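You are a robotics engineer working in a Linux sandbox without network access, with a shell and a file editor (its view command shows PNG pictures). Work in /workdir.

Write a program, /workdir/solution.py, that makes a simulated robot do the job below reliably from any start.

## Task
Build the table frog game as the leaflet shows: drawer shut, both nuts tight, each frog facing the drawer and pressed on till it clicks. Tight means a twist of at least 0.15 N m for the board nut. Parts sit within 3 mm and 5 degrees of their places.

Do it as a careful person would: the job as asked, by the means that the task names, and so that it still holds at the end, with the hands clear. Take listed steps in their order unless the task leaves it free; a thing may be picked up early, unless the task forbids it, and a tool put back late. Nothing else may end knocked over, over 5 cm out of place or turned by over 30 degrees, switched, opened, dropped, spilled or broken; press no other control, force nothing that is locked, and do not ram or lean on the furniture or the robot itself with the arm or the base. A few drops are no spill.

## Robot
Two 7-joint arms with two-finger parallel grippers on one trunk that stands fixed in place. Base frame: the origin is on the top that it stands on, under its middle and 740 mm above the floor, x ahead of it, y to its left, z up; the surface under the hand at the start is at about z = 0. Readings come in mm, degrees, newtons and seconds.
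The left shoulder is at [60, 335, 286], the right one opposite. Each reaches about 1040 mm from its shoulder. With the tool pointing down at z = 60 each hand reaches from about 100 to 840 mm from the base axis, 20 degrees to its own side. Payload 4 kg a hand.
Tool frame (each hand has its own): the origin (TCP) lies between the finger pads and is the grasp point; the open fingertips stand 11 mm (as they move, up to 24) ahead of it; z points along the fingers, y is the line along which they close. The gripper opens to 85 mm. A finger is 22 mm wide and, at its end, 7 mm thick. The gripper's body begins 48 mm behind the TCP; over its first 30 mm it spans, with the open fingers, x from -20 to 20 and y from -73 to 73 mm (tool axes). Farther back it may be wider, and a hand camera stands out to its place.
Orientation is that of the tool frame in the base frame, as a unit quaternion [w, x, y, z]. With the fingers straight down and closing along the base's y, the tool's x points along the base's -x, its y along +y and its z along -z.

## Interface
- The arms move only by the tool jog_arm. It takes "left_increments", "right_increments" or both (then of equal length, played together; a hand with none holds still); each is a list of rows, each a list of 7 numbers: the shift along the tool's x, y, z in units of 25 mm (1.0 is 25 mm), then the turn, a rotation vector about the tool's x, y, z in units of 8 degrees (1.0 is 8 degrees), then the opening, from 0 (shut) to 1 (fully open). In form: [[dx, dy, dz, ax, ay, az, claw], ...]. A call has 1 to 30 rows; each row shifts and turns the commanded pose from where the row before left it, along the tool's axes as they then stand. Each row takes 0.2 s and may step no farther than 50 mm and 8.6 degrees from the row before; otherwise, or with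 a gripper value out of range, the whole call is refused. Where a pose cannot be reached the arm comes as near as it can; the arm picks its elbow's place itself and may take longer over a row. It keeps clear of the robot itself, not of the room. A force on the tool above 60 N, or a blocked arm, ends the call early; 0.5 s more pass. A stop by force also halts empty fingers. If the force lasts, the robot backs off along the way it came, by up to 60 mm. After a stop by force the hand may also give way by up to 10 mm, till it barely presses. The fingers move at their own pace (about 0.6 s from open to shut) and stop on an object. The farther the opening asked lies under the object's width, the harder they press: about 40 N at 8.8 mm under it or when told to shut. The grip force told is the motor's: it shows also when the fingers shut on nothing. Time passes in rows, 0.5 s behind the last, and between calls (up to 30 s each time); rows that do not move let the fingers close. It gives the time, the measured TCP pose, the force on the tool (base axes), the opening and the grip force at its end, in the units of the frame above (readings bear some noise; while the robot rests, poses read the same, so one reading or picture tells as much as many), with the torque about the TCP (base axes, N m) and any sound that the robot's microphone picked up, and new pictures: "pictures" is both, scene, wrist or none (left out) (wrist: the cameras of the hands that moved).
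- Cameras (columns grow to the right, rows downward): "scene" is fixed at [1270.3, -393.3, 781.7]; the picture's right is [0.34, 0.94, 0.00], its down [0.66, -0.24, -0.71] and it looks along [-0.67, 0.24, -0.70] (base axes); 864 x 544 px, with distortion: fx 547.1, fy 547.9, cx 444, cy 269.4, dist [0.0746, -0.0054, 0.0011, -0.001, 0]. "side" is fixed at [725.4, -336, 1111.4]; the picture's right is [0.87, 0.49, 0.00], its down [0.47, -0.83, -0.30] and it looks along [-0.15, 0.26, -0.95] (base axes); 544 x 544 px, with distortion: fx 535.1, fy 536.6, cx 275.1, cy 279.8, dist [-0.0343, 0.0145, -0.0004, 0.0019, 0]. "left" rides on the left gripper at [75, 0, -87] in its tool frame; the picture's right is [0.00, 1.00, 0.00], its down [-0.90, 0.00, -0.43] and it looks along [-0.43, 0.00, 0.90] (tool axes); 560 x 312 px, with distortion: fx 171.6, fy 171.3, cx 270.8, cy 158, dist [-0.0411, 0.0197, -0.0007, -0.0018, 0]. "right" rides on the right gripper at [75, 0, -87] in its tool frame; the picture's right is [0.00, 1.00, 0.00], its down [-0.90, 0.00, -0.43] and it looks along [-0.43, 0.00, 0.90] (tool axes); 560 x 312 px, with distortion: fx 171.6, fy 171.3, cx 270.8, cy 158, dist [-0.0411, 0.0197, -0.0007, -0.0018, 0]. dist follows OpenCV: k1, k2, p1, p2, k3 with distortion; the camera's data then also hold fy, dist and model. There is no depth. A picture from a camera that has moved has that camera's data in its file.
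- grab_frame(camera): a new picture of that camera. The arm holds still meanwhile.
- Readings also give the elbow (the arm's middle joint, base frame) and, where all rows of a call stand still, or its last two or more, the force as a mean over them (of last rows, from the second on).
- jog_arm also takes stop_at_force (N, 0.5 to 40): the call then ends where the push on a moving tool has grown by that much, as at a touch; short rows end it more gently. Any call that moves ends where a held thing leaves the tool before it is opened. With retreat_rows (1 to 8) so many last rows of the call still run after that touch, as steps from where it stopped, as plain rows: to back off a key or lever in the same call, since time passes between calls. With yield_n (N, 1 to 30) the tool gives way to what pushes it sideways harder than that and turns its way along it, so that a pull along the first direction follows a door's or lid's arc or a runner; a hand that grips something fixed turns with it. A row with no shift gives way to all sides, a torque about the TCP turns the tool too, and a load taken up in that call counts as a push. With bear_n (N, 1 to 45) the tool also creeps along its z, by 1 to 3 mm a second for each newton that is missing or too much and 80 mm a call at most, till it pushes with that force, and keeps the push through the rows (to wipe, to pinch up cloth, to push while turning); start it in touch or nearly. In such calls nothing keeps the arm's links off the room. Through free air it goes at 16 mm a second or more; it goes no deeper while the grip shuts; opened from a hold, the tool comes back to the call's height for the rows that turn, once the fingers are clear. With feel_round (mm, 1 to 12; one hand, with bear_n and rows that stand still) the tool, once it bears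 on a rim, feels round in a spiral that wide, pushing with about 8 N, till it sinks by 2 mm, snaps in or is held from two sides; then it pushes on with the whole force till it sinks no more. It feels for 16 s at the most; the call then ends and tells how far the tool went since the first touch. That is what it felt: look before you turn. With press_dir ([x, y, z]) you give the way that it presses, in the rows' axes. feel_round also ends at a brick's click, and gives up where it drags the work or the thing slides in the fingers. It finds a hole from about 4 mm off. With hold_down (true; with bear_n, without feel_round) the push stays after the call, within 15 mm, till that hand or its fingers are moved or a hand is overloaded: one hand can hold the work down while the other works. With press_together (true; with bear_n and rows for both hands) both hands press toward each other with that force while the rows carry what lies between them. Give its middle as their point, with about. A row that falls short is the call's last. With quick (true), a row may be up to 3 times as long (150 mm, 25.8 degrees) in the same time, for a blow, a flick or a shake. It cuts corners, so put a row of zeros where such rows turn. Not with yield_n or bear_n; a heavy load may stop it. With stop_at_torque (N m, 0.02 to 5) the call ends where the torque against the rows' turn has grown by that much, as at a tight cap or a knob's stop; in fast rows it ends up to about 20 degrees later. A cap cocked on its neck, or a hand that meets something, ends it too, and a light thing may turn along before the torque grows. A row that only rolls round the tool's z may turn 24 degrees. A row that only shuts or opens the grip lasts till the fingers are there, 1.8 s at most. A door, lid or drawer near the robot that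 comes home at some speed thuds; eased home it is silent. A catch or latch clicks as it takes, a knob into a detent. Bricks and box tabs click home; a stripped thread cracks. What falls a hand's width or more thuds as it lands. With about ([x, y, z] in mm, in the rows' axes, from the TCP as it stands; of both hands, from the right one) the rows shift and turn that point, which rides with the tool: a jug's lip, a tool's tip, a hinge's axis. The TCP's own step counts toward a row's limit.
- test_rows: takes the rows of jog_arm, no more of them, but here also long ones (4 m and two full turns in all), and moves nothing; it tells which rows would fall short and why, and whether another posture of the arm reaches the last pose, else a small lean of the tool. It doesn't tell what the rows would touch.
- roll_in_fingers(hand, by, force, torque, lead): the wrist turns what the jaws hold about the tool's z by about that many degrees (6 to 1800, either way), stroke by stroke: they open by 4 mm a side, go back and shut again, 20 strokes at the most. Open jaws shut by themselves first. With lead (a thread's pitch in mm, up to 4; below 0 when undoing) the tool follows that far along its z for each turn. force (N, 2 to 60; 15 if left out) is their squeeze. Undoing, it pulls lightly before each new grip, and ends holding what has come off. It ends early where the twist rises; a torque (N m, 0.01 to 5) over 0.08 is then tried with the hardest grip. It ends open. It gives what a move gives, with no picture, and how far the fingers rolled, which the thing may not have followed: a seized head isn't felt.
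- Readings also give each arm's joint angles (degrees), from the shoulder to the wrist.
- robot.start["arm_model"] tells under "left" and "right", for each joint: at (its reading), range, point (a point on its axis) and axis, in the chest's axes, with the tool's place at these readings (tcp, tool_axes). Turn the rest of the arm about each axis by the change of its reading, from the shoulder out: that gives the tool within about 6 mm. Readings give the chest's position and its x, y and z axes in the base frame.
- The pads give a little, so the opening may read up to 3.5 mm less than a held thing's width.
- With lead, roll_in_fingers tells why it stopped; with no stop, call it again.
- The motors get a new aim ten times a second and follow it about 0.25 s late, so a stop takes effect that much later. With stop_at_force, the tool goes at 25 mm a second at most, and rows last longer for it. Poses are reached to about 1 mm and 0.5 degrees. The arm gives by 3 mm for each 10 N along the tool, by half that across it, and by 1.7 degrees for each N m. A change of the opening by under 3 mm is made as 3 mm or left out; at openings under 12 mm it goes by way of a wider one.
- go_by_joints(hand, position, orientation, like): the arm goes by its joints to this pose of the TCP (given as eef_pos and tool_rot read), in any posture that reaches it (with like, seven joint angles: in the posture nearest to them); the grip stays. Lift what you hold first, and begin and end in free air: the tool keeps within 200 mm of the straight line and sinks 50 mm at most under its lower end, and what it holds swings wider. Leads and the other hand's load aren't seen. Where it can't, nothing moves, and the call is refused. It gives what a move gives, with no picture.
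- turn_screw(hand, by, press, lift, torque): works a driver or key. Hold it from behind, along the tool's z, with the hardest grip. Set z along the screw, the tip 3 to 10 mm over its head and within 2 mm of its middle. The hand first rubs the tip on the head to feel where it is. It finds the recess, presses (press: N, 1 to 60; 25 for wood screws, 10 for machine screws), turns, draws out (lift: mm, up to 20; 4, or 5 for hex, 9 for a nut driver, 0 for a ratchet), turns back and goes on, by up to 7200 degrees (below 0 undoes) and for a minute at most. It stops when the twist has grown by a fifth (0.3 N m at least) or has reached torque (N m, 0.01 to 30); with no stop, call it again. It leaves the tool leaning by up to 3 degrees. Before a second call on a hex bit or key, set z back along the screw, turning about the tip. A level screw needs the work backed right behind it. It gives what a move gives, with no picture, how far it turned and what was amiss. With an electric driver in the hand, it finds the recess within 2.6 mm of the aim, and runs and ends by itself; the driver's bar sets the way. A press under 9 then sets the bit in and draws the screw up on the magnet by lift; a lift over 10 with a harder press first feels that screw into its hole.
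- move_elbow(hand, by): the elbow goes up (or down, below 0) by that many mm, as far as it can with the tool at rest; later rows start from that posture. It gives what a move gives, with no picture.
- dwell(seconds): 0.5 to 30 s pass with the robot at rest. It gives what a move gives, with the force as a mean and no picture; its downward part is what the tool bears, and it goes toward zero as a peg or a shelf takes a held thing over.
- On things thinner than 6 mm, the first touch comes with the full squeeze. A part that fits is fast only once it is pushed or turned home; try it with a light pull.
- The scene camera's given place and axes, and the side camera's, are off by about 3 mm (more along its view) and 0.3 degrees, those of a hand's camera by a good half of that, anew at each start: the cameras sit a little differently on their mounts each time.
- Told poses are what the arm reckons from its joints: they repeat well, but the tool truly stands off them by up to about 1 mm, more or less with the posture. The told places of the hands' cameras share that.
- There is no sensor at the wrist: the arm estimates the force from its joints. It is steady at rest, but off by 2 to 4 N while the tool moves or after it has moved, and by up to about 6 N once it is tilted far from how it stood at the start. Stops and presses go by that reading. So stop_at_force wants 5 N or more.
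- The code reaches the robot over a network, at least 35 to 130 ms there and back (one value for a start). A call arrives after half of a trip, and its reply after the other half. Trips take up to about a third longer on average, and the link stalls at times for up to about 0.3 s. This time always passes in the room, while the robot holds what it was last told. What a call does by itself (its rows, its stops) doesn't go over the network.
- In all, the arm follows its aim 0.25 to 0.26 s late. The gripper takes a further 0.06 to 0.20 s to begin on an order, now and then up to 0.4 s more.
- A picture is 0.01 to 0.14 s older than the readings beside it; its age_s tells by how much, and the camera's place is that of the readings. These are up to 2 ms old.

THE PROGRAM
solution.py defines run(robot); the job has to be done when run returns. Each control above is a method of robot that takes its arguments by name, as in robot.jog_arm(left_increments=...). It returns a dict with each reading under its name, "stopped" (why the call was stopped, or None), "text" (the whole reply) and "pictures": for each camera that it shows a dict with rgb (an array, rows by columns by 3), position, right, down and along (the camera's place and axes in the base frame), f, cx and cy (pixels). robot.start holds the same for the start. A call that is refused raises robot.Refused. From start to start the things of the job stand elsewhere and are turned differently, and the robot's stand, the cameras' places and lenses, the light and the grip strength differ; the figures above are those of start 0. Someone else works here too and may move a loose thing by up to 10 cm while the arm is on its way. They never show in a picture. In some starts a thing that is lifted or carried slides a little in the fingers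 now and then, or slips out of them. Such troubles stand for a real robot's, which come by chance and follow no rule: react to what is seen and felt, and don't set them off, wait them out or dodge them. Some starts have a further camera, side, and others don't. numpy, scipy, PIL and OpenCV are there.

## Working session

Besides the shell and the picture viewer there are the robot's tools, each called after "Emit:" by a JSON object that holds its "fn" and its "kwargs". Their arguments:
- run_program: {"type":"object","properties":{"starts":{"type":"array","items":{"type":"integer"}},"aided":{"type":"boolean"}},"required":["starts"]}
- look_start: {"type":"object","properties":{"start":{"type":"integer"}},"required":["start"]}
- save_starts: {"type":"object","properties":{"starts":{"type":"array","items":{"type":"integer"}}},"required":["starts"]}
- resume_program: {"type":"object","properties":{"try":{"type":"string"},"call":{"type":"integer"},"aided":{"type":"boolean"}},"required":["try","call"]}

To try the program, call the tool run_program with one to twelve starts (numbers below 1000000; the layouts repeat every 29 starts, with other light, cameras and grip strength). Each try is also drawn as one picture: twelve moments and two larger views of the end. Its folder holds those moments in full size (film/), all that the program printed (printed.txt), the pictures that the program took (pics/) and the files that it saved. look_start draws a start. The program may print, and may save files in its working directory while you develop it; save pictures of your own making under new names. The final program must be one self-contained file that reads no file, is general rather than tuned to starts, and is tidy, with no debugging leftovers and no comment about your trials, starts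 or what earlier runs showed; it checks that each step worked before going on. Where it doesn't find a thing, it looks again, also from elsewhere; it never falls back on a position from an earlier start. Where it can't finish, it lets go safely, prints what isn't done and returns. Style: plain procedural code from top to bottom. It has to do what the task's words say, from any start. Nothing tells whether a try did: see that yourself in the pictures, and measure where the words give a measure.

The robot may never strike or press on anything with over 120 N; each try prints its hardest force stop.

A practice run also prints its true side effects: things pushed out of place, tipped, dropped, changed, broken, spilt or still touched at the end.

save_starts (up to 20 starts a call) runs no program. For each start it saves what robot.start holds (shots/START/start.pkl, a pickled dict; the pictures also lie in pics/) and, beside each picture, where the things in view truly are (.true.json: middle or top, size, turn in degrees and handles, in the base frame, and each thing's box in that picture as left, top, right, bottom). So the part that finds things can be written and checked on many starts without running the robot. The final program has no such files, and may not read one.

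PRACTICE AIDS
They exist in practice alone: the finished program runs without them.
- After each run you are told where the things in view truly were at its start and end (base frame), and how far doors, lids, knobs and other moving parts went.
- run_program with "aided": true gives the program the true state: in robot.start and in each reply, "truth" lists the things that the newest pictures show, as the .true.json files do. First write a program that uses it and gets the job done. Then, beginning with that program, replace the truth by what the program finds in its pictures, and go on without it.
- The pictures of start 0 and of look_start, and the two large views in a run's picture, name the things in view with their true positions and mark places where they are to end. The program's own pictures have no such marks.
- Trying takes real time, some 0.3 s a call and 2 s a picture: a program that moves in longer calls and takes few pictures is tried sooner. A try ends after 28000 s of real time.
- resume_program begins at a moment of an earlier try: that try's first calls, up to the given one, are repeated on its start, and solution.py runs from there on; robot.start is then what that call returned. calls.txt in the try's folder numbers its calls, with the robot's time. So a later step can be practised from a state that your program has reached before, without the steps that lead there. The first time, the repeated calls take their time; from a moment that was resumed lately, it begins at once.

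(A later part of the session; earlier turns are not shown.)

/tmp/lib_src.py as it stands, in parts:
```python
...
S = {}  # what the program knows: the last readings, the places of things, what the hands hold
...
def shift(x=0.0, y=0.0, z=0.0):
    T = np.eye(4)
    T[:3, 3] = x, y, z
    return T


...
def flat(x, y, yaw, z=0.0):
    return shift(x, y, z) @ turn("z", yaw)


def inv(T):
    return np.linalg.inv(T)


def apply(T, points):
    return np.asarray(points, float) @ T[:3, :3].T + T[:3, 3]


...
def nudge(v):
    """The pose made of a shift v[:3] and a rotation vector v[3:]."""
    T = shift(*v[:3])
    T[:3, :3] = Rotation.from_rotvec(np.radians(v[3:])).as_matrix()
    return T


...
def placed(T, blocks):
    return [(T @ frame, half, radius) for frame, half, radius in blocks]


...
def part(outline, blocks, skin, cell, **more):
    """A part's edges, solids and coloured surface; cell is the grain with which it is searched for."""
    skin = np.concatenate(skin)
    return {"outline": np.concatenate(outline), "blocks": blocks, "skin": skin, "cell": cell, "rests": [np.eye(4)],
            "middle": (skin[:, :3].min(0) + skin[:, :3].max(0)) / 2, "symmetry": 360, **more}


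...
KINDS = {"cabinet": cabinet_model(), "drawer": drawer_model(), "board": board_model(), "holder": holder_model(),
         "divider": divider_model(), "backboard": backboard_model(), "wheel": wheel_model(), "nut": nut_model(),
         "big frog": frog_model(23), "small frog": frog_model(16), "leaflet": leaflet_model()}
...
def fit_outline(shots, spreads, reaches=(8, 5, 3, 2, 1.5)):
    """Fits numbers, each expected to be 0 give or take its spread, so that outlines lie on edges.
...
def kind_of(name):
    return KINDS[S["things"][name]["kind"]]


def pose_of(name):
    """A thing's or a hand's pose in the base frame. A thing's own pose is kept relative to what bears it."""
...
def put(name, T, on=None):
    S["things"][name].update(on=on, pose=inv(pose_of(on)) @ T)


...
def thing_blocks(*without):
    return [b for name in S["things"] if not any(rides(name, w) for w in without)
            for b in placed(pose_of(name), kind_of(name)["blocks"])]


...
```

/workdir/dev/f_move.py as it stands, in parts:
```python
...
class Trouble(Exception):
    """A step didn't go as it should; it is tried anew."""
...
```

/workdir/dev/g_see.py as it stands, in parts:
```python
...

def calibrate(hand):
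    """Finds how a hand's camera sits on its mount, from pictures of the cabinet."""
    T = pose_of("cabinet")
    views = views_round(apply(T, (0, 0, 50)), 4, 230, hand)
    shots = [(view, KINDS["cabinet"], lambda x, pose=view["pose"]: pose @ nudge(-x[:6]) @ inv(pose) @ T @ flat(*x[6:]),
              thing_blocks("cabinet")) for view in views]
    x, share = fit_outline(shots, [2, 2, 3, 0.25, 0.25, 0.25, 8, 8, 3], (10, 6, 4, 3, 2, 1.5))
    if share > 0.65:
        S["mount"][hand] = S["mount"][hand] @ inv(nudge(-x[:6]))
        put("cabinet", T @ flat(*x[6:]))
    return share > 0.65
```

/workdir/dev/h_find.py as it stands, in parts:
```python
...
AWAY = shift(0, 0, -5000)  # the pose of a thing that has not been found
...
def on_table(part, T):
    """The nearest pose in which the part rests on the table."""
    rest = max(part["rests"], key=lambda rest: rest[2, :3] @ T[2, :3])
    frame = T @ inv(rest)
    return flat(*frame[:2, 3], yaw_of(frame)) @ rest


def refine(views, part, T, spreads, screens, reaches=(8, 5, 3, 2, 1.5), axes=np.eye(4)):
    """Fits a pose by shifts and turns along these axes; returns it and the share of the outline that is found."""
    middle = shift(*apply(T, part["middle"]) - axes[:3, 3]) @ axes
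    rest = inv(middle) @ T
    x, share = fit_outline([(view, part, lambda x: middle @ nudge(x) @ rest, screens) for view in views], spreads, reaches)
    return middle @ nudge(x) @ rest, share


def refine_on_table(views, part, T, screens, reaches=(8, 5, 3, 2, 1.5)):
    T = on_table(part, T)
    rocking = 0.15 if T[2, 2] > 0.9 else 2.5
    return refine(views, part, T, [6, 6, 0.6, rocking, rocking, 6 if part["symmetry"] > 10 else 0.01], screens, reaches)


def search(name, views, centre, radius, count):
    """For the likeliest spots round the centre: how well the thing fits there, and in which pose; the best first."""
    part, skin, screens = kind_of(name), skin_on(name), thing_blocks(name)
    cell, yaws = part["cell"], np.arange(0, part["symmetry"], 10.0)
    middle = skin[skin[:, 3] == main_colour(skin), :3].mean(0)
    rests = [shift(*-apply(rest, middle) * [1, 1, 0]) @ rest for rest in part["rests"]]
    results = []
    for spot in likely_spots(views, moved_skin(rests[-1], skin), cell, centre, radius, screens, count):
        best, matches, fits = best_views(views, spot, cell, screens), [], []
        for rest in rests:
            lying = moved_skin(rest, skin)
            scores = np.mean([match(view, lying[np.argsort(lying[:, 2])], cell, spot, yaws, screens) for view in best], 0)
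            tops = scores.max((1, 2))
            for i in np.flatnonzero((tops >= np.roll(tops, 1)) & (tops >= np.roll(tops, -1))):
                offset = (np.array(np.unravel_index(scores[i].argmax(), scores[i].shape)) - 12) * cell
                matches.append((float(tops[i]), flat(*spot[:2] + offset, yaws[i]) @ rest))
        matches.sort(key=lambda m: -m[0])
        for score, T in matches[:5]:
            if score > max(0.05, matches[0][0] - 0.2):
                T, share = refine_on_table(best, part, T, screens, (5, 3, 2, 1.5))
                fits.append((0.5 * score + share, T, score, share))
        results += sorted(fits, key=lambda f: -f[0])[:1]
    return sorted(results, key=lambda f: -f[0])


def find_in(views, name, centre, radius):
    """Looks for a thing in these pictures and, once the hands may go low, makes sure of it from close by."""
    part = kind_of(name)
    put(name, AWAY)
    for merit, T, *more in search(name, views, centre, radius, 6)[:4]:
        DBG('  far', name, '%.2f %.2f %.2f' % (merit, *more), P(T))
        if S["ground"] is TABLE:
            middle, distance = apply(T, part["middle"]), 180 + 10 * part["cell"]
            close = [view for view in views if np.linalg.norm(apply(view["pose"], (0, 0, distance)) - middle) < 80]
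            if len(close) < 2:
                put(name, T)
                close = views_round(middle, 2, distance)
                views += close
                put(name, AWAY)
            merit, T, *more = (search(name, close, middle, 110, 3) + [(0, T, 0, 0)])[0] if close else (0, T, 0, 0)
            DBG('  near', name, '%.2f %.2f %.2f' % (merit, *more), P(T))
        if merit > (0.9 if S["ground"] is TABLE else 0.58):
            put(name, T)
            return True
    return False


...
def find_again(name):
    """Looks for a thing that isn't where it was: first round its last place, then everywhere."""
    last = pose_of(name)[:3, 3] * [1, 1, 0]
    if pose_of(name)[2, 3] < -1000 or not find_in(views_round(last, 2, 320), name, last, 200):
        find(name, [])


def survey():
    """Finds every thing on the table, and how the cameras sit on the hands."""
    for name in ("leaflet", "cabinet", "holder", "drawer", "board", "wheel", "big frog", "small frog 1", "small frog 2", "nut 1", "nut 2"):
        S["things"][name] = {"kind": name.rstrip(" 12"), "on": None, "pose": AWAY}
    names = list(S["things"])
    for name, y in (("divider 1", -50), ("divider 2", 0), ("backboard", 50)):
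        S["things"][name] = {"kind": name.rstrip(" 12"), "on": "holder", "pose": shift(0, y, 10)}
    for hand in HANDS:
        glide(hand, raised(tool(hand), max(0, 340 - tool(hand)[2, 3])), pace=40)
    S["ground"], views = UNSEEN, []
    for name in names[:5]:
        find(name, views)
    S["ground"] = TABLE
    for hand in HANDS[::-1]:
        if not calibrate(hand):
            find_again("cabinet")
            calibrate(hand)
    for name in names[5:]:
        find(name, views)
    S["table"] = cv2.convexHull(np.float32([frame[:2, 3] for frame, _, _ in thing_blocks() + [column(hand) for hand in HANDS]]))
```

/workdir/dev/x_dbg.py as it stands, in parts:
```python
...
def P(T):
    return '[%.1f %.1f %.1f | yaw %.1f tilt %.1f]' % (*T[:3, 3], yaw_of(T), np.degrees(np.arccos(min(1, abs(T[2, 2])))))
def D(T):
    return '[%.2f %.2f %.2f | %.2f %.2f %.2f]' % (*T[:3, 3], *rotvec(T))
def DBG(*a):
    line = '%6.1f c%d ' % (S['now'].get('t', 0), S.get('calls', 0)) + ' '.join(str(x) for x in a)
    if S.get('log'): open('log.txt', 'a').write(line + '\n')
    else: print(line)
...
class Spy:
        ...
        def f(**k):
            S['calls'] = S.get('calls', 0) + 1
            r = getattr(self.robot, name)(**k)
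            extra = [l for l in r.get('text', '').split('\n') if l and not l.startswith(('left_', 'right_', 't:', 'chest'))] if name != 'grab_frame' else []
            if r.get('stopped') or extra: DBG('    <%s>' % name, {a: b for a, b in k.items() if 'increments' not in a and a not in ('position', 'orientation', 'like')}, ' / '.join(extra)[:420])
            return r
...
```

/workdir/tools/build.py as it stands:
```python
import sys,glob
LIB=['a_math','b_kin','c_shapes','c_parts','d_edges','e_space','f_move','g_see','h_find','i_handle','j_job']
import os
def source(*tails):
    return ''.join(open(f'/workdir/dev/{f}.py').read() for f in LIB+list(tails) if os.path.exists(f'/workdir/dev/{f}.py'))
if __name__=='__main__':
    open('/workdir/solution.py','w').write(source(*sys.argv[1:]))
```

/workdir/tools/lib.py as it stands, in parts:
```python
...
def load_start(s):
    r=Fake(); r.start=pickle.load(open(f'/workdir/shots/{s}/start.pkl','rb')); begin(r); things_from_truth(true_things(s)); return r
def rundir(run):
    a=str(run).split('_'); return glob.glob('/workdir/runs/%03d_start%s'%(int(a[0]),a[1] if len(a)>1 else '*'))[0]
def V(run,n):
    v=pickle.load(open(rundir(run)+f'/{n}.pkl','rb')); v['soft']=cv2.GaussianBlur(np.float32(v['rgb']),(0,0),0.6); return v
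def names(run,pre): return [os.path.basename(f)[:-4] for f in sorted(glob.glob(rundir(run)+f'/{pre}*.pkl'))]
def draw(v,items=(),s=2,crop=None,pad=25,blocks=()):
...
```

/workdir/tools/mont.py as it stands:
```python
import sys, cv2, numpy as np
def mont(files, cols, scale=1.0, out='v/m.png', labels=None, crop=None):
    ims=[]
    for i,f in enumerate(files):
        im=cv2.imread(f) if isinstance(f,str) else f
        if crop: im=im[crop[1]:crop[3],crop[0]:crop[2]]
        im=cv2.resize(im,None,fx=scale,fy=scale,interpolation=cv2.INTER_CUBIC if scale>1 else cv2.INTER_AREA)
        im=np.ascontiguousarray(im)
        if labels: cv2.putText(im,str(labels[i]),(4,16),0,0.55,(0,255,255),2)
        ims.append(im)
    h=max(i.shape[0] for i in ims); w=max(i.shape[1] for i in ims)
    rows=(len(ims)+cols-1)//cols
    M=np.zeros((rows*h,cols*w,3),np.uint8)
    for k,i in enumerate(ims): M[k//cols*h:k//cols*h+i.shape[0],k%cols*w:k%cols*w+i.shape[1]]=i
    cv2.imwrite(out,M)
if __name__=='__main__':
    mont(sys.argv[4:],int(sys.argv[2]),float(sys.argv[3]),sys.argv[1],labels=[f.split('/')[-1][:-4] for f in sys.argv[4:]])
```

Emit:
{"fn": "run_program", "kwargs": {"starts": [0,2,6,9,22,24]}}

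```text
start 0: the program ran to its end; ended at 191 s after 61 calls; force stops 0; side effects: none; picture: runs/010_start0/film.png
truly, at the start (base frame, mm): frog game cabinet middle [471.0, 63.0, 40.0], turned 19.0 degrees; lane drawer middle [917.0, -156.0, 19.0], turned -53.0 degrees; lane divider middle [668.0, 13.0, 26.0], turned -22.0 degrees; lane divider middle [687.0, 59.0, 26.0], turned -22.0 degrees; painted backboard middle [706.0, 105.0, 74.0], turned -22.0 degrees; hole board middle [212.0, 103.0, 19.0], turned -12.0 degrees; mill wheel middle [561.0, -141.0, 13.0], turned -63.0 degrees; board nut middle [308.0, -33.0, 7.0], turned 28.0 degrees; board nut middle [346.0, -221.0, 7.0], turned 62.0 degrees; big brass frog middle [409.0, -207.0, 19.0], turned 114.0 degrees; small brass frog middle [408.0, -121.0, 14.0], turned -92.0 degrees; small brass frog middle [175.0, -116.0, 14.0], turned -78.0 degrees; leaflet middle [434.0, 321.0, 133.0], turned 4.0 degrees; board holder middle [687.0, 59.0, 11.0], turned -22.0 degrees
truly, at the end (base frame, mm): frog game cabinet middle [471.0, 63.0, 40.0], turned 19.0 degrees; lane drawer middle [917.0, -156.0, 19.0], turned -53.0 degrees; lane divider middle [668.0, 13.0, 26.0], turned -22.0 degrees; lane divider middle [687.0, 59.0, 26.0], turned -22.0 degrees; painted backboard middle [706.0, 105.0, 74.0], turned -22.0 degrees; hole board middle [212.0, 103.0, 19.0], turned -12.0 degrees; mill wheel middle [561.0, -141.0, 13.0], turned -63.0 degrees; board nut middle [308.0, -33.0, 7.0], turned 28.0 degrees; board nut middle [346.0, -221.0, 7.0], turned 62.0 degrees; big brass frog middle [409.0, -207.0, 19.0], turned 114.0 degrees; small brass frog middle [408.0, -121.0, 14.0], turned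 -92.0 degrees; small brass frog middle [175.0, -116.0, 14.0], turned -78.0 degrees; leaflet middle [434.0, 321.0, 133.0], turned 4.0 degrees; board holder middle [687.0, 59.0, 11.0], turned -22.0 degrees

start 2: the program ran to its end; ended at 300 s after 113 calls; force stops 0; side effects: none; picture: runs/010_start2/film.png
truly, at the start (base frame, mm): frog game cabinet middle [474.0, 34.0, 40.0], turned 180.0 degrees; lane drawer middle [907.0, -102.0, 19.0], turned 166.0 degrees; lane divider middle [666.0, -101.0, 26.0], turned -11.0 degrees; lane divider middle [675.0, -52.0, 26.0], turned -11.0 degrees; painted backboard middle [684.0, -3.0, 74.0], turned -11.0 degrees; hole board middle [209.0, 20.0, 19.0], turned 89.0 degrees; mill wheel middle [545.0, -284.0, 13.0], turned -64.0 degrees; board nut middle [66.0, 70.0, 7.0], turned 95.0 degrees; board nut middle [66.0, -167.0, 7.0], turned 21.0 degrees; big brass frog middle [266.0, -274.0, 19.0], turned 151.0 degrees; small brass frog middle [399.0, -84.0, 14.0], turned -162.0 degrees; small brass frog middle [-11.0, -110.0, 14.0], turned -156.0 degrees; leaflet middle [518.0, 271.0, 133.0], turned 10.0 degrees; board holder middle [675.0, -52.0, 11.0], turned -11.0 degrees
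truly, at the end (base frame, mm): frog game cabinet middle [474.0, 34.0, 40.0], turned 180.0 degrees; lane drawer middle [907.0, -102.0, 19.0], turned 166.0 degrees; lane divider middle [666.0, -101.0, 26.0], turned -11.0 degrees; lane divider middle [675.0, -52.0, 26.0], turned -11.0 degrees; painted backboard middle [684.0, -3.0, 74.0], turned -11.0 degrees; hole board middle [209.0, 20.0, 19.0], turned 89.0 degrees; mill wheel middle [545.0, -284.0, 13.0], turned -64.0 degrees; board nut middle [66.0, 70.0, 7.0], turned 95.0 degrees; board nut middle [66.0, -167.0, 7.0], turned 21.0 degrees; big brass frog middle [266.0, -274.0, 19.0], turned 151.0 degrees; small brass frog middle [399.0, -84.0, 14.0], turned -162.0 degrees; small brass frog middle [-11.0, -110.0, 14.0], turned -156.0 degrees; leaflet middle [518.0, 271.0, 133.0], turned 10.0 degrees; board holder middle [675.0, -52.0, 11.0], turned -11.0 degrees
TROUBLE the cabinet isn't to be seen

start 6: the program ran to its end; ended at 163 s after 57 calls; force stops 0; side effects: none; picture: runs/010_start6/film.png
truly, at the start (base frame, mm): frog game cabinet middle [453.0, -27.0, 40.0], turned 83.0 degrees; lane drawer middle [13.0, -180.0, 19.0], turned -90.0 degrees; lane divider middle [197.0, 31.0, 26.0], turned -166.0 degrees; lane divider middle [209.0, -18.0, 26.0], turned -166.0 degrees; painted backboard middle [221.0, -67.0, 74.0], turned -166.0 degrees; hole board middle [667.0, -97.0, 19.0], turned 22.0 degrees; mill wheel middle [347.0, 136.0, 13.0], turned 83.0 degrees; board nut middle [649.0, 129.0, 7.0], turned -53.0 degrees; board nut middle [583.0, 167.0, 7.0], turned -61.0 degrees; big brass frog middle [570.0, 243.0, 19.0], turned 12.0 degrees; small brass frog middle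 [817.0, 37.0, 14.0], turned 122.0 degrees; small brass frog middle [691.0, 184.0, 14.0], turned -64.0 degrees; board holder middle [209.0, -18.0, 11.0], turned -166.0 degrees; leaflet middle [502.0, -326.0, 133.0], turned 177.0 degrees
truly, at the end (base frame, mm): frog game cabinet middle [453.0, -27.0, 40.0], turned 83.0 degrees; lane drawer middle [13.0, -180.0, 19.0], turned -90.0 degrees; lane divider middle [197.0, 31.0, 26.0], turned -166.0 degrees; lane divider middle [209.0, -18.0, 26.0], turned -166.0 degrees; painted backboard middle [221.0, -67.0, 74.0], turned -166.0 degrees; hole board middle [667.0, -97.0, 19.0], turned 22.0 degrees; mill wheel middle [347.0, 136.0, 13.0], turned 83.0 degrees; board nut middle [649.0, 129.0, 7.0], turned -53.0 degrees; board nut middle [583.0, 167.0, 7.0], turned -61.0 degrees; big brass frog middle [570.0, 243.0, 19.0], turned 12.0 degrees; small brass frog middle [817.0, 37.0, 14.0], turned 122.0 degrees; small brass frog middle [691.0, 184.0, 14.0], turned -64.0 degrees; board holder middle [209.0, -18.0, 11.0], turned -166.0 degrees; leaflet middle [502.0, -326.0, 133.0], turned 177.0 degrees

start 9: the program ran to its end; ended at 194 s after 64 calls; force stops 0; side effects: none; picture: runs/010_start9/film.png
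truly, at the start (base frame, mm): frog game cabinet middle [189.0, -89.0, 40.0], turned 96.0 degrees; lane drawer middle [339.0, -512.0, 19.0], turned 145.0 degrees; lane divider middle [209.0, -297.0, 26.0], turned -81.0 degrees; lane divider middle [259.0, -289.0, 26.0], turned -81.0 degrees; painted backboard middle [308.0, -281.0, 74.0], turned -81.0 degrees; hole board middle [366.0, 170.0, 19.0], turned 99.0 degrees; mill wheel middle [243.0, 129.0, 13.0], turned -50.0 degrees; board nut middle [132.0, 384.0, 7.0], turned -11.0 degrees; board nut middle [332.0, 349.0, 7.0], turned -40.0 degrees; big brass frog middle [153.0, 138.0, 19.0], turned -111.0 degrees; small brass frog middle [131.0, 243.0, 14.0], turned 13.0 degrees; small brass frog middle [417.0, -108.0, 14.0], turned -75.0 degrees; leaflet middle [601.0, -92.0, 133.0], turned -100.0 degrees; board holder middle [259.0, -289.0, 11.0], turned -81.0 degrees
truly, at the end (base frame, mm): frog game cabinet middle [189.0, -89.0, 40.0], turned 96.0 degrees; lane drawer middle [339.0, -512.0, 19.0], turned 145.0 degrees; lane divider middle [209.0, -297.0, 26.0], turned -81.0 degrees; lane divider middle [259.0, -289.0, 26.0], turned -81.0 degrees; painted backboard middle [308.0, -281.0, 74.0], turned -81.0 degrees; hole board middle [424.0, 223.0, 19.0], turned 100.0 degrees; mill wheel middle [243.0, 129.0, 13.0], turned -50.0 degrees; board nut middle [132.0, 384.0, 7.0], turned -11.0 degrees; board nut middle [332.0, 349.0, 7.0], turned -40.0 degrees; big brass frog middle [153.0, 138.0, 19.0], turned -111.0 degrees; small brass frog middle [131.0, 243.0, 14.0], turned 13.0 degrees; small brass frog middle [417.0, -108.0, 14.0], turned -75.0 degrees; toy street bench middle [285.0, 800.0, 15.0],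 turned -90.0 degrees

start 22: the program ran to its end; ended at 207 s after 70 calls; force stops 0; side effects: none; picture: runs/010_start22/film.png
truly, at the start (base frame, mm): frog game cabinet middle [397.0, -38.0, 40.0], turned 105.0 degrees; lane drawer middle [853.0, -172.0, 19.0], turned -51.0 degrees; lane divider middle [595.0, -201.0, 26.0], turned -13.0 degrees; lane divider middle [607.0, -152.0, 26.0], turned -13.0 degrees; painted backboard middle [618.0, -103.0, 74.0], turned -13.0 degrees; hole board middle [194.0, 6.0, 19.0], turned 100.0 degrees; mill wheel middle [207.0, -163.0, 13.0], turned 58.0 degrees; board nut middle [-76.0, -52.0, 7.0], turned -178.0 degrees; board nut middle [314.0, -212.0, 7.0], turned -109.0 degrees; big brass frog middle [186.0, -244.0, 19.0], turned 102.0 degrees; small brass frog middle [28.0, -91.0, 14.0], turned -19.0 degrees; small brass frog middle [93.0, 183.0, 14.0], turned 87.0 degrees; board holder middle [607.0, -152.0, 11.0], turned -13.0 degrees; leaflet middle [403.0, 300.0, 133.0], turned 0.0 degrees
truly, at the end (base frame, mm): frog game cabinet middle [397.0, -38.0, 40.0], turned 105.0 degrees; lane drawer middle [853.0, -172.0, 19.0], turned -51.0 degrees; lane divider middle [595.0, -201.0, 26.0], turned -13.0 degrees; lane divider middle [607.0, -152.0, 26.0], turned -13.0 degrees; painted backboard middle [618.0, -103.0, 74.0], turned -13.0 degrees; hole board middle [194.0, 6.0, 19.0], turned 100.0 degrees; mill wheel middle [207.0, -163.0, 13.0], turned 58.0 degrees; board nut middle [-76.0, -52.0, 7.0], turned -178.0 degrees; board nut middle [314.0, -212.0, 7.0], turned -109.0 degrees; big brass frog middle [186.0, -244.0, 19.0], turned 102.0 degrees; small brass frog middle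 [28.0, -91.0, 14.0], turned -19.0 degrees; small brass frog middle [93.0, 183.0, 14.0], turned 87.0 degrees

start 24: the program ran to its end; ended at 216 s after 68 calls; force stops 0; side effects: none; picture: runs/010_start24/film.png
truly, at the start (base frame, mm): frog game cabinet middle [411.0, -6.0, 40.0], turned -172.0 degrees; lane drawer middle [877.0, -7.0, 19.0], turned 151.0 degrees; lane divider middle [608.0, -10.0, 26.0], turned -14.0 degrees; lane divider middle [621.0, 38.0, 26.0], turned -14.0 degrees; painted backboard middle [633.0, 87.0, 74.0], turned -14.0 degrees; hole board middle [195.0, -8.0, 19.0], turned 0.0 degrees; mill wheel middle [451.0, -177.0, 13.0], turned 69.0 degrees; board nut middle [290.0, -250.0, 7.0], turned -63.0 degrees; board nut middle [36.0, 135.0, 7.0], turned 37.0 degrees; big brass frog middle [39.0, -104.0, 19.0], turned -21.0 degrees; small brass frog middle [299.0, -179.0, 14.0], turned 108.0 degrees; small brass frog middle [161.0, -194.0, 14.0], turned -93.0 degrees; leaflet middle [431.0, 271.0, 133.0], turned 1.0 degrees; board holder middle [621.0, 38.0, 11.0], turned -14.0 degrees
truly, at the end (base frame, mm): frog game cabinet middle [411.0, -6.0, 40.0], turned -172.0 degrees; lane drawer middle [877.0, -7.0, 19.0], turned 151.0 degrees; lane divider middle [608.0, -10.0, 26.0], turned -14.0 degrees; lane divider middle [621.0, 38.0, 26.0], turned -14.0 degrees; painted backboard middle [633.0, 87.0, 74.0], turned -14.0 degrees; hole board middle [195.0, -8.0, 19.0], turned 0.0 degrees; mill wheel middle [451.0, -177.0, 13.0], turned 69.0 degrees; board nut middle [290.0, -250.0, 7.0], turned -63.0 degrees; board nut middle [36.0, 135.0, 7.0], turned 37.0 degrees; big brass frog middle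 [39.0, -104.0, 19.0], turned -21.0 degrees; small brass frog middle [299.0, -179.0, 14.0], turned 108.0 degrees; small brass frog middle [161.0, -194.0, 14.0], turned -93.0 degrees; leaflet middle [431.0, 271.0, 133.0], turned 1.0 degrees
```

```bash
cd /workdir; for s in 0 2 22 24; do echo == $s; grep -v '^ *[0-9.]* c[0-9]* [a-z]' runs/010_start$s/log.txt | cut -c1-130 | head -42; done; grep -h -e near -e checkp runs/010_start{6,9}/log.txt
```

```text
== 0
   0.0 c1     <jog_arm> {} left joints allow a turn about the tool's z of: [30.0, -340.0]
   0.8 c2     <jog_arm> {} right joints allow a turn about the tool's z of: [330.0, -80.0]
  39.9 c19   leaflet 17.9 0.70 [432.3 322.9 0.1 | yaw 4.0 tilt 0.1]
  39.9 c19   far cabinet 0.94 0.46 0.71 [469.5 62.4 -1.0 | yaw 19.1 tilt 0.1]
  39.9 c19   far holder 0.83 0.34 0.66 [685.7 61.3 0.0 | yaw -22.3 tilt 0.0]
  39.9 c19   far drawer 0.91 0.58 0.62 [914.6 -153.5 -0.9 | yaw -53.2 tilt 0.0]
  39.9 c19   far board 0.93 0.52 0.67 [211.9 104.5 1.0 | yaw -12.2 tilt 0.0]
 108.3 c36   far wheel 1.06 0.70 0.70 [560.3 -139.3 0.2 | yaw 117.0 tilt 0.0]
 124.0 c41   near wheel 1.15 0.83 0.73 [559.9 -141.1 -0.1 | yaw 117.6 tilt 0.0]
 124.0 c41   far big frog 0.83 0.58 0.54 [436.3 -210.9 24.8 | yaw 107.7 tilt 78.2]
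 137.8 c45   near big frog 1.06 0.72 0.70 [435.6 -211.2 24.4 | yaw 115.1 tilt 77.9]
 137.8 c45   far small frog 1 1.12 0.75 0.74 [389.9 -108.6 17.1 | yaw -93.0 tilt 78.1]
 149.4 c49   near small frog 1 1.05 0.70 0.70 [389.9 -109.0 17.4 | yaw -94.8 tilt 78.6]
 149.4 c49   far small frog 2 0.88 0.63 0.56 [156.1 -110.0 17.9 | yaw -78.3 tilt 77.8]
 172.3 c55   near small frog 2 1.11 0.65 0.79 [155.2 -108.0 17.8 | yaw -79.5 tilt 78.1]
 172.3 c55   far nut 1 1.31 0.67 0.97 [307.3 -33.8 -0.1 | yaw -0.0 tilt 0.0]
 190.4 c61   near nut 1 1.25 0.60 0.95 [307.5 -33.6 -0.4 | yaw 0.0 tilt 0.0]
 190.4 c61   far nut 2 1.27 0.71 0.91 [344.8 -221.3 -0.2 | yaw 0.0 tilt 0.0]
 190.4 c61   near nut 2 1.33 0.68 0.99 [344.9 -221.3 -0.2 | yaw 0.0 tilt 0.0]
 190.4 c61 == checkpoint survey cpu 16 pics 26
== 2
   0.0 c1     <jog_arm> {} left joints allow a turn about the tool's z of: [40.0, -340.0]
   0.8 c2     <jog_arm> {} right joints allow a turn about the tool's z of: [350.0, -60.0]
  39.6 c19   leaflet 16.7 0.48 [521.3 275.7 0.2 | yaw 10.2 tilt 0.1]
  39.6 c19   far cabinet 0.76 0.49 0.52 [474.2 44.6 0.6 | yaw 179.2 tilt 0.1]
  39.6 c19   far holder 0.75 0.36 0.57 [675.0 -49.1 0.3 | yaw -10.6 tilt 0.0]
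  39.6 c19   far drawer 1.02 0.68 0.68 [910.5 -100.9 0.4 | yaw 166.1 tilt 0.0]
  39.6 c19   far board 0.94 0.57 0.66 [211.7 22.7 0.3 | yaw 89.1 tilt 0.0]
  89.1 c32   far cabinet 0.76 0.45 0.54 [477.2 38.1 0.6 | yaw 179.7 tilt 0.1]
  89.1 c32   near cabinet 0.45 0.30 0.30 [479.3 37.1 -0.1 | yaw -172.8 tilt 0.0]
 118.0 c48   far cabinet 1.08 0.51 0.83 [474.2 36.9 0.9 | yaw 179.5 tilt 0.1]
 130.4 c52   near cabinet 0.57 0.27 0.43 [476.0 37.0 -0.6 | yaw 179.6 tilt 0.1]
 164.6 c69   far cabinet 0.94 0.55 0.67 [474.4 37.6 0.8 | yaw 179.3 tilt 0.0]
 176.8 c73   near cabinet 0.66 0.31 0.50 [477.4 38.3 0.8 | yaw 179.7 tilt 0.1]
 218.9 c89   far cabinet 0.87 0.51 0.62 [472.6 37.5 -0.9 | yaw 179.5 tilt 0.0]
 231.1 c93   near cabinet 0.43 0.31 0.28 [478.9 37.5 -0.0 | yaw -172.9 tilt 0.0]
 287.4 c109   far cabinet 0.90 0.54 0.63 [474.1 38.0 0.7 | yaw 179.4 tilt 0.0]
 299.5 c113   near cabinet 0.43 0.31 0.27 [478.7 37.6 -0.0 | yaw -172.8 tilt 0.0]
 299.5 c113 == checkpoint survey cpu 9 pics 52
== 22
   0.0 c1     <jog_arm> {} left joints allow a turn about the tool's z of: [40.0, -340.0]
   1.0 c2     <jog_arm> {} right joints allow a turn about the tool's z of: [30.0, -330.0]
  39.6 c19   leaflet 19.4 0.64 [400.0 298.3 0.1 | yaw 0.4 tilt 0.1]
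  39.6 c19   far cabinet 0.91 0.51 0.65 [394.6 -38.9 -0.1 | yaw 104.6 tilt 0.0]
  39.6 c19   far holder 0.64 0.22 0.54 [604.7 -153.1 -0.2 | yaw -13.3 tilt 0.0]
  39.6 c19   far drawer 0.82 0.75 0.45 [850.3 -174.9 -0.0 | yaw -52.1 tilt 0.0]
  39.6 c19   far board 0.95 0.62 0.64 [191.3 4.3 0.8 | yaw 100.2 tilt 0.1]
 105.3 c36   far wheel 1.11 0.76 0.73 [204.8 -164.8 0.3 | yaw 59.5 tilt 0.0]
 115.7 c40   near wheel 1.20 0.84 0.78 [206.4 -164.4 0.1 | yaw 57.6 tilt 0.0]
 115.7 c40   far big frog 1.08 0.70 0.73 [210.4 -254.5 24.5 | yaw 101.2 tilt 78.1]
 129.0 c44   near big frog 1.05 0.73 0.68 [210.6 -254.3 24.6 | yaw 102.9 tilt 77.8]
 129.0 c44   far small frog 1 1.02 0.75 0.65 [11.2 -104.2 18.4 | yaw -18.1 tilt 77.7]
 145.3 c50   near small frog 1 1.10 0.71 0.74 [10.3 -104.0 18.0 | yaw -21.0 tilt 78.1]
 145.3 c50   far small frog 2 0.88 0.73 0.52 [107.1 169.9 18.5 | yaw 90.3 tilt 77.1]
 173.1 c57   near small frog 2 1.06 0.78 0.67 [107.9 169.0 18.0 | yaw 84.8 tilt 78.3]
 173.1 c57   far nut 1 1.33 0.72 0.97 [312.9 -212.5 -0.2 | yaw 0.0 tilt 0.0]
 189.1 c63   near nut 1 1.21 0.70 0.86 [312.5 -212.5 0.3 | yaw -0.0 tilt 0.0]
 189.1 c63   far nut 2 0.69 0.40 0.49 [-77.7 -52.5 0.0 | yaw -0.0 tilt 0.0]
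 207.3 c70   near nut 2 1.31 0.75 0.93 [-77.2 -52.8 0.0 | yaw -0.0 tilt 0.0]
 207.3 c70 == checkpoint survey cpu 22 pics 28
== 24
   0.0 c1     <jog_arm> {} left joints allow a turn about the tool's z of: [40.0, -320.0]
   0.8 c2     <jog_arm> {} right joints allow a turn about the tool's z of: [350.0, -60.0]
  39.1 c19   leaflet 20.6 0.59 [428.4 270.5 -0.1 | yaw 1.3 tilt 0.2]
  39.1 c19   far cabinet 0.80 0.48 0.56 [408.7 1.0 0.7 | yaw -172.6 tilt 0.1]
  39.1 c19   far holder 0.64 0.20 0.54 [618.0 41.6 -0.1 | yaw -13.7 tilt 0.0]
  39.1 c19   far drawer 1.12 0.77 0.73 [876.4 -7.5 0.3 | yaw 150.7 tilt 0.1]
  39.1 c19   far board 0.89 0.53 0.62 [193.3 -4.0 0.4 | yaw 0.1 tilt 0.0]
 104.7 c36   far wheel 0.95 0.66 0.62 [449.5 -174.4 -0.1 | yaw 68.0 tilt 0.0]
 118.8 c41   near wheel 1.24 0.82 0.84 [449.4 -178.0 0.4 | yaw 68.4 tilt 0.0]
 118.8 c41   far big frog 0.83 0.50 0.58 [15.1 -117.9 24.8 | yaw -20.7 tilt 77.8]
 142.5 c48   near big frog 0.94 0.67 0.61 [16.6 -118.7 24.8 | yaw -23.2 tilt 78.3]
 142.5 c48   far small frog 1 1.12 0.75 0.75 [317.9 -185.1 18.1 | yaw 109.2 tilt 78.0]
 166.2 c54   near small frog 1 1.12 0.81 0.72 [318.3 -184.9 18.4 | yaw 108.6 tilt 78.0]
 166.2 c54   far small frog 2 0.96 0.65 0.63 [144.2 -179.2 17.7 | yaw -98.3 tilt 78.6]
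 192.2 c60   near small frog 2 0.94 0.74 0.57 [142.7 -179.3 18.5 | yaw -92.5 tilt 77.9]
 192.2 c60   far nut 1 0.94 0.46 0.71 [290.0 -248.2 0.3 | yaw 0.0 tilt 0.0]
 192.2 c60   near nut 1 1.10 0.36 0.92 [289.4 -250.8 0.3 | yaw 0.0 tilt 0.0]
 192.2 c60   far nut 2 0.77 0.30 0.62 [32.7 139.6 0.1 | yaw 0.0 tilt 0.0]
 216.2 c68   near nut 2 1.18 0.38 0.99 [35.1 134.8 0.4 | yaw 0.0 tilt 0.0]
 216.2 c68 == checkpoint survey cpu 17 pics 26
 119.0 c43   near wheel 1.15 0.80 0.75 [346.2 135.1 0.4 | yaw 82.0 tilt 0.0]
 132.3 c47   near big frog 1.06 0.69 0.71 [558.5 216.7 25.0 | yaw 12.8 tilt 77.5]
 145.5 c51   near small frog 1 1.14 0.83 0.72 [669.0 186.5 18.4 | yaw -64.0 tilt 78.1]
 151.1 c53   near small frog 2 1.16 0.73 0.79 [837.4 35.6 18.3 | yaw 121.3 tilt 77.6]
 163.3 c57   near nut 1 1.34 0.73 0.97 [582.1 166.7 0.3 | yaw 0.0 tilt 0.0]
 163.3 c57   near nut 2 1.37 0.77 0.98 [647.5 128.4 0.4 | yaw 0.0 tilt 0.0]
 163.3 c57 == checkpoint survey cpu 16 pics 25
 111.3 c41   near wheel 1.11 0.85 0.69 [242.9 129.7 0.0 | yaw 128.7 tilt 0.0]
 136.0 c47   near big frog 1.11 0.72 0.75 [137.9 162.0 24.7 | yaw -111.4 tilt 77.7]
 146.5 c51   near small frog 1 1.05 0.77 0.66 [122.8 225.3 18.1 | yaw 11.3 tilt 78.3]
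 160.3 c55   near small frog 2 1.12 0.77 0.73 [398.6 -100.2 18.2 | yaw -74.5 tilt 78.1]
 179.7 c60   near nut 1 1.35 0.72 0.99 [332.5 349.4 0.2 | yaw 0.0 tilt 0.0]
 193.8 c64   near nut 2 1.33 0.70 0.97 [131.8 384.7 -0.0 | yaw -0.0 tilt 0.0]
 193.8 c64 == checkpoint survey cpu 18 pics 28
```

```bash
cd /workdir; cat > tools/vw.py <<'E'
# usage: vw.py run_start cols scale names(comma|all|none) call call ...   (crop with name list if 'c' prefix)
exec(open('/workdir/tools/lib.py').read())
run,cols,sc,which=sys.argv[1],int(sys.argv[2]),float(sys.argv[3]),sys.argv[4]
crop=which.startswith('@'); which=which.lstrip('@')
ims=[]; have=[int(n[1:]) for n in names(run,'v0')+names(run,'v1')]
calls=[]
for a in sys.argv[5:]:
    if '-' in a: lo,hi=map(int,a.split('-')); calls+=[c for c in have if lo<=c<=hi]
    else: calls.append(max(c for c in have if c<=int(a)))
for c in calls:
    v=V(run,'v%04d'%c); ns=list(v['poses']) if which=='all' else [] if which=='none' else which.split(',')
    items=[(KINDS[v['things'][n]['kind']],v['poses'][n],[b for m in v['poses'] if m!=n for b in placed(v['poses'][m],KINDS[v['things'][m]['kind']]['blocks'])]) for n in ns]
    ims.append(draw(v,items,s=sc,crop='auto' if crop else None))
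mont(ims,cols,1,'/workdir/v/m.png',labels=calls)
E
python3 tools/vw.py 10_2 3 1.15 cabinet 20-32
```

```text
(no output)
```

View /workdir/v/m.png

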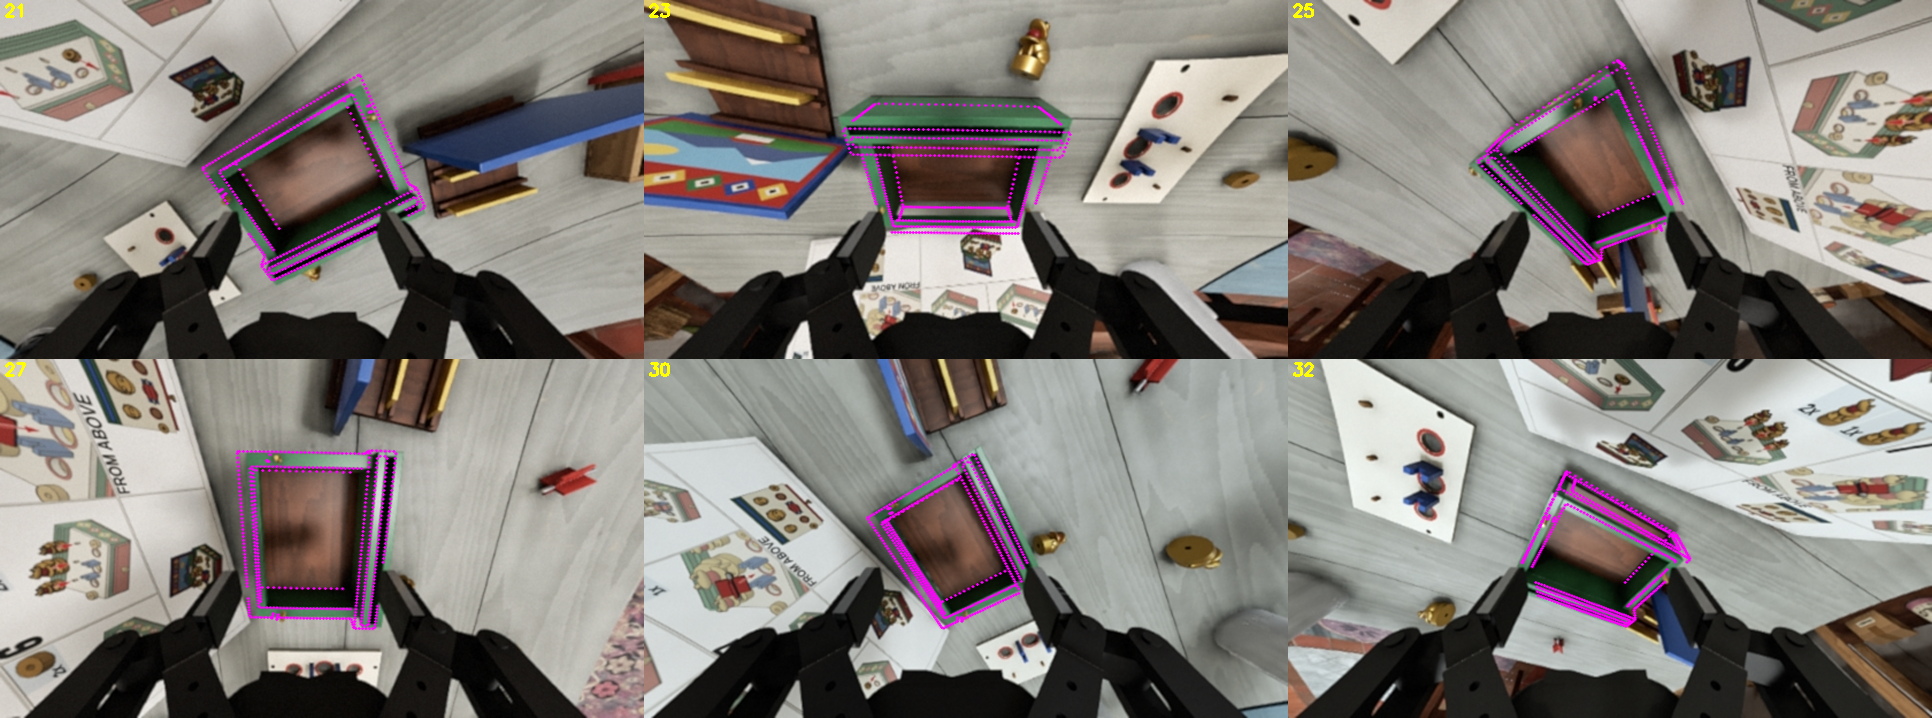

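```bash
cd /workdir; python3 - <<'E'
p='dev/g_see.py'; s=open(p).read()
a=s.index('def calibrate')
s=s[:a].rstrip()+'\n'
open(p,'w').write(s)
p='dev/h_find.py'; s=open(p).read()
a=s.index('def refine_on_table'); b=s.index('def search')
s=s[:a]+'''def refine_on_table(views, part, T, screens, reaches=(8, 5, 3, 2, 1.5)):
    T = on_table(part, T)
    rocking = 0.15 if T[2, 2] > 0.9 else 2.5
    return refine(views, part, T, [6, 6, 0.6, rocking, rocking, 6 if part["symmetry"] > 10 else 0.01], screens, reaches)


def best_fit(fit, T, step, enough):
    """Starts a fit from T, then from a step to each side of it, as it may have caught on a neighbouring edge."""
    best = fit(T)
    for x, y in ((step, 0), (-step, 0), (0, step), (0, -step)):
        if best[1] < enough:
            best = max(best, fit(shift(*T[:3, :2] @ (x, y)) @ T), key=lambda result: result[1])
    return best


'''+s[b:]
s=s.replace('''        results += sorted(fits, key=lambda f: -f[0])[:1]
''','''        for _, T, score, _ in sorted(fits, key=lambda f: -f[0])[:1]:
            T, share = best_fit(lambda T: refine_on_table(best, part, T, screens, (5, 3, 2, 1.5)), T, cell, 0.7 if cell > 3 else 0)
            results.append((0.5 * score + share, T, score, share))
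''')
a=s.index('def survey')
s=s[:a]+'''def calibrate(hand):
    """Finds how a hand's camera sits on its mount, from pictures of the cabinet from four sides."""
    def fit(T):
        shots = [(view, KINDS["cabinet"], lambda x, eye=view["pose"]: eye @ nudge(x[:6]) @ inv(eye) @ T @ flat(*x[6:]),
                  thing_blocks("cabinet")) for view in views]
        x, share = fit_outline(shots, [2, 2, 3, 0.25, 0.25, 0.25, 8, 8, 3], (10, 6, 4, 3, 2, 1.5))
        return (inv(nudge(x[:6])), T @ flat(*x[6:])), share

    for _ in range(3):
        views = views_round(apply(pose_of("cabinet"), (0, 0, 50)), 4, 230, hand)
        (mount, T), share = best_fit(fit, pose_of("cabinet"), 8, 0.8)
        DBG('  mount', hand, D(mount), P(T), '%.2f' % share)
        if share > 0.65:
            S["mount"][hand] = mount
            put("cabinet", T)
            return
        for _, T, *more in search("cabinet", views[-1:], pose_of("cabinet")[:3, 3], 200, 1):
            put("cabinet", T)
    raise Trouble("the cabinet isn't to be seen clearly")


'''+s[a:]
s=s.replace('''        if not calibrate(hand):
            find_again("cabinet")
            calibrate(hand)
''','''        calibrate(hand)
''')
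open(p,'w').write(s)
E
cat > /tmp/t11.py <<'E'
exec(open('/workdir/tools/lib.py').read())
load_start(2)
vs=[V('10_2','v%04d'%c) for c in (21,23,25,27)]
S['things']=vs[0]['things']
views_round=lambda *a: vs
calibrate('right')
vs=[V('10_2','v%04d'%c) for c in (30,32)]
for v in vs: v['pose']=v['pose']@S['mount']['right']
print([(f[0],P(f[1]),f[2:]) for f in search('cabinet',vs,pose_of('cabinet')[:3,3],110,3)])
E
python3 /tmp/t11.py
```

```text
   0.0 c0   mount right [0.76 1.17 -1.29 | 0.05 0.19 0.05] [473.5 34.3 0.6 | yaw 179.5 tilt 0.1] 0.91
[(0.4326224359686805, '[475.3 34.8 -0.0 | yaw -174.6 tilt 0.0]', (0.2676353101843729, 0.29880478087649404))]
```

```bash
cd /workdir; python3 - <<'E'
p='dev/h_find.py'; s=open(p).read()
s=s.replace('''    for x, y in ((step, 0), (-step, 0), (0, step), (0, -step)):
        if best[1] < enough:
            best = max(best, fit(shift(*T[:3, :2] @ (x, y)) @ T), key=lambda result: result[1])
''','''    for aside in np.concatenate([np.diag([step, step, 6]), -np.diag([step, step, 6])]):
        if best[1] < enough:
            best = max(best, fit(T @ flat(*aside)), key=lambda result: result[1])
''')
s=s.replace('''best_fit(lambda T: refine_on_table(best, part, T, screens, (5, 3, 2, 1.5)), T, cell''','''best_fit(lambda T: refine_on_table(best, part, T, screens), T, cell''')
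s=s.replace('''0.7 if cell > 3 else 0)''','''0.75 if cell > 3 else 0)''')
open(p,'w').write(s)
E
python3 /tmp/t11.py; python3 /tmp/t11.py >/dev/null; cat > /tmp/t12.py <<'E'
exec(open('/workdir/tools/lib.py').read())
for s in (0,6,22,24):
    load_start(s); run='10_%d'%s
    ck=pickle.load(open(rundir(run)+'/ck_survey.pkl','rb')); S['things']=ck['things']
    vs=[V(run,n) for n in names(run,'v0')][8:]
    for n,wrong in (('small frog 1','big frog'),('big frog','small frog 2'),('nut 1','small frog 2'),('small frog 1','nut 1'),('big frog','nut 1')):
        T=pose_of(n); T2=pose_of(wrong); m=apply(T,kind_of(n)['middle']); put(n,AWAY); put(wrong,AWAY)
        close=[v for v in vs if np.linalg.norm(apply(v['pose'],(0,0,205))-m)<80]
        r=search(wrong,close,m,40,2); print(s,n,'as',wrong,len(close),['%.2f %.2f %.2f'%(f[0],*f[2:]) for f in r])
        put(n,T); put(wrong,T2)
E
python3 /tmp/t12.py
```

```text
   0.0 c0   mount right [0.76 1.17 -1.29 | 0.05 0.19 0.05] [473.5 34.3 0.6 | yaw 179.5 tilt 0.1] 0.91
[(0.9125061796823504, '[475.1 32.8 1.1 | yaw 179.4 tilt 0.1]', (0.2676353101843729, 0.7786885245901639))]
0 small frog 1 as big frog 2 []
0 big frog as small frog 2 2 ['0.72 0.60 0.42']
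0 nut 1 as small frog 2 2 []
0 small frog 1 as nut 1 2 ['0.62 0.43 0.41']
0 big frog as nut 1 2 ['0.58 0.51 0.33']
6 small frog 1 as big frog 2 ['0.34 0.05 0.32']
6 big frog as small frog 2 4 ['0.65 0.58 0.36']
6 nut 1 as small frog 2 4 []
6 small frog 1 as nut 1 2 ['0.61 0.47 0.37']
6 big frog as nut 1 4 ['0.44 0.46 0.21']
22 small frog 1 as big frog 2 ['0.41 0.17 0.32']
22 big frog as small frog 2 2 ['0.68 0.59 0.38']
22 nut 1 as small frog 2 2 []
22 small frog 1 as nut 1 2 ['0.71 0.42 0.49']
22 big frog as nut 1 2 ['0.59 0.46 0.36']
24 small frog 1 as big frog 2 ['0.38 0.09 0.33']
24 big frog as small frog 2 2 ['0.63 0.55 0.35']
24 nut 1 as small frog 2 2 []
24 small frog 1 as nut 1 2 ['0.55 0.46 0.32']
24 big frog as nut 1 2 ['0.56 0.42 0.35']
```

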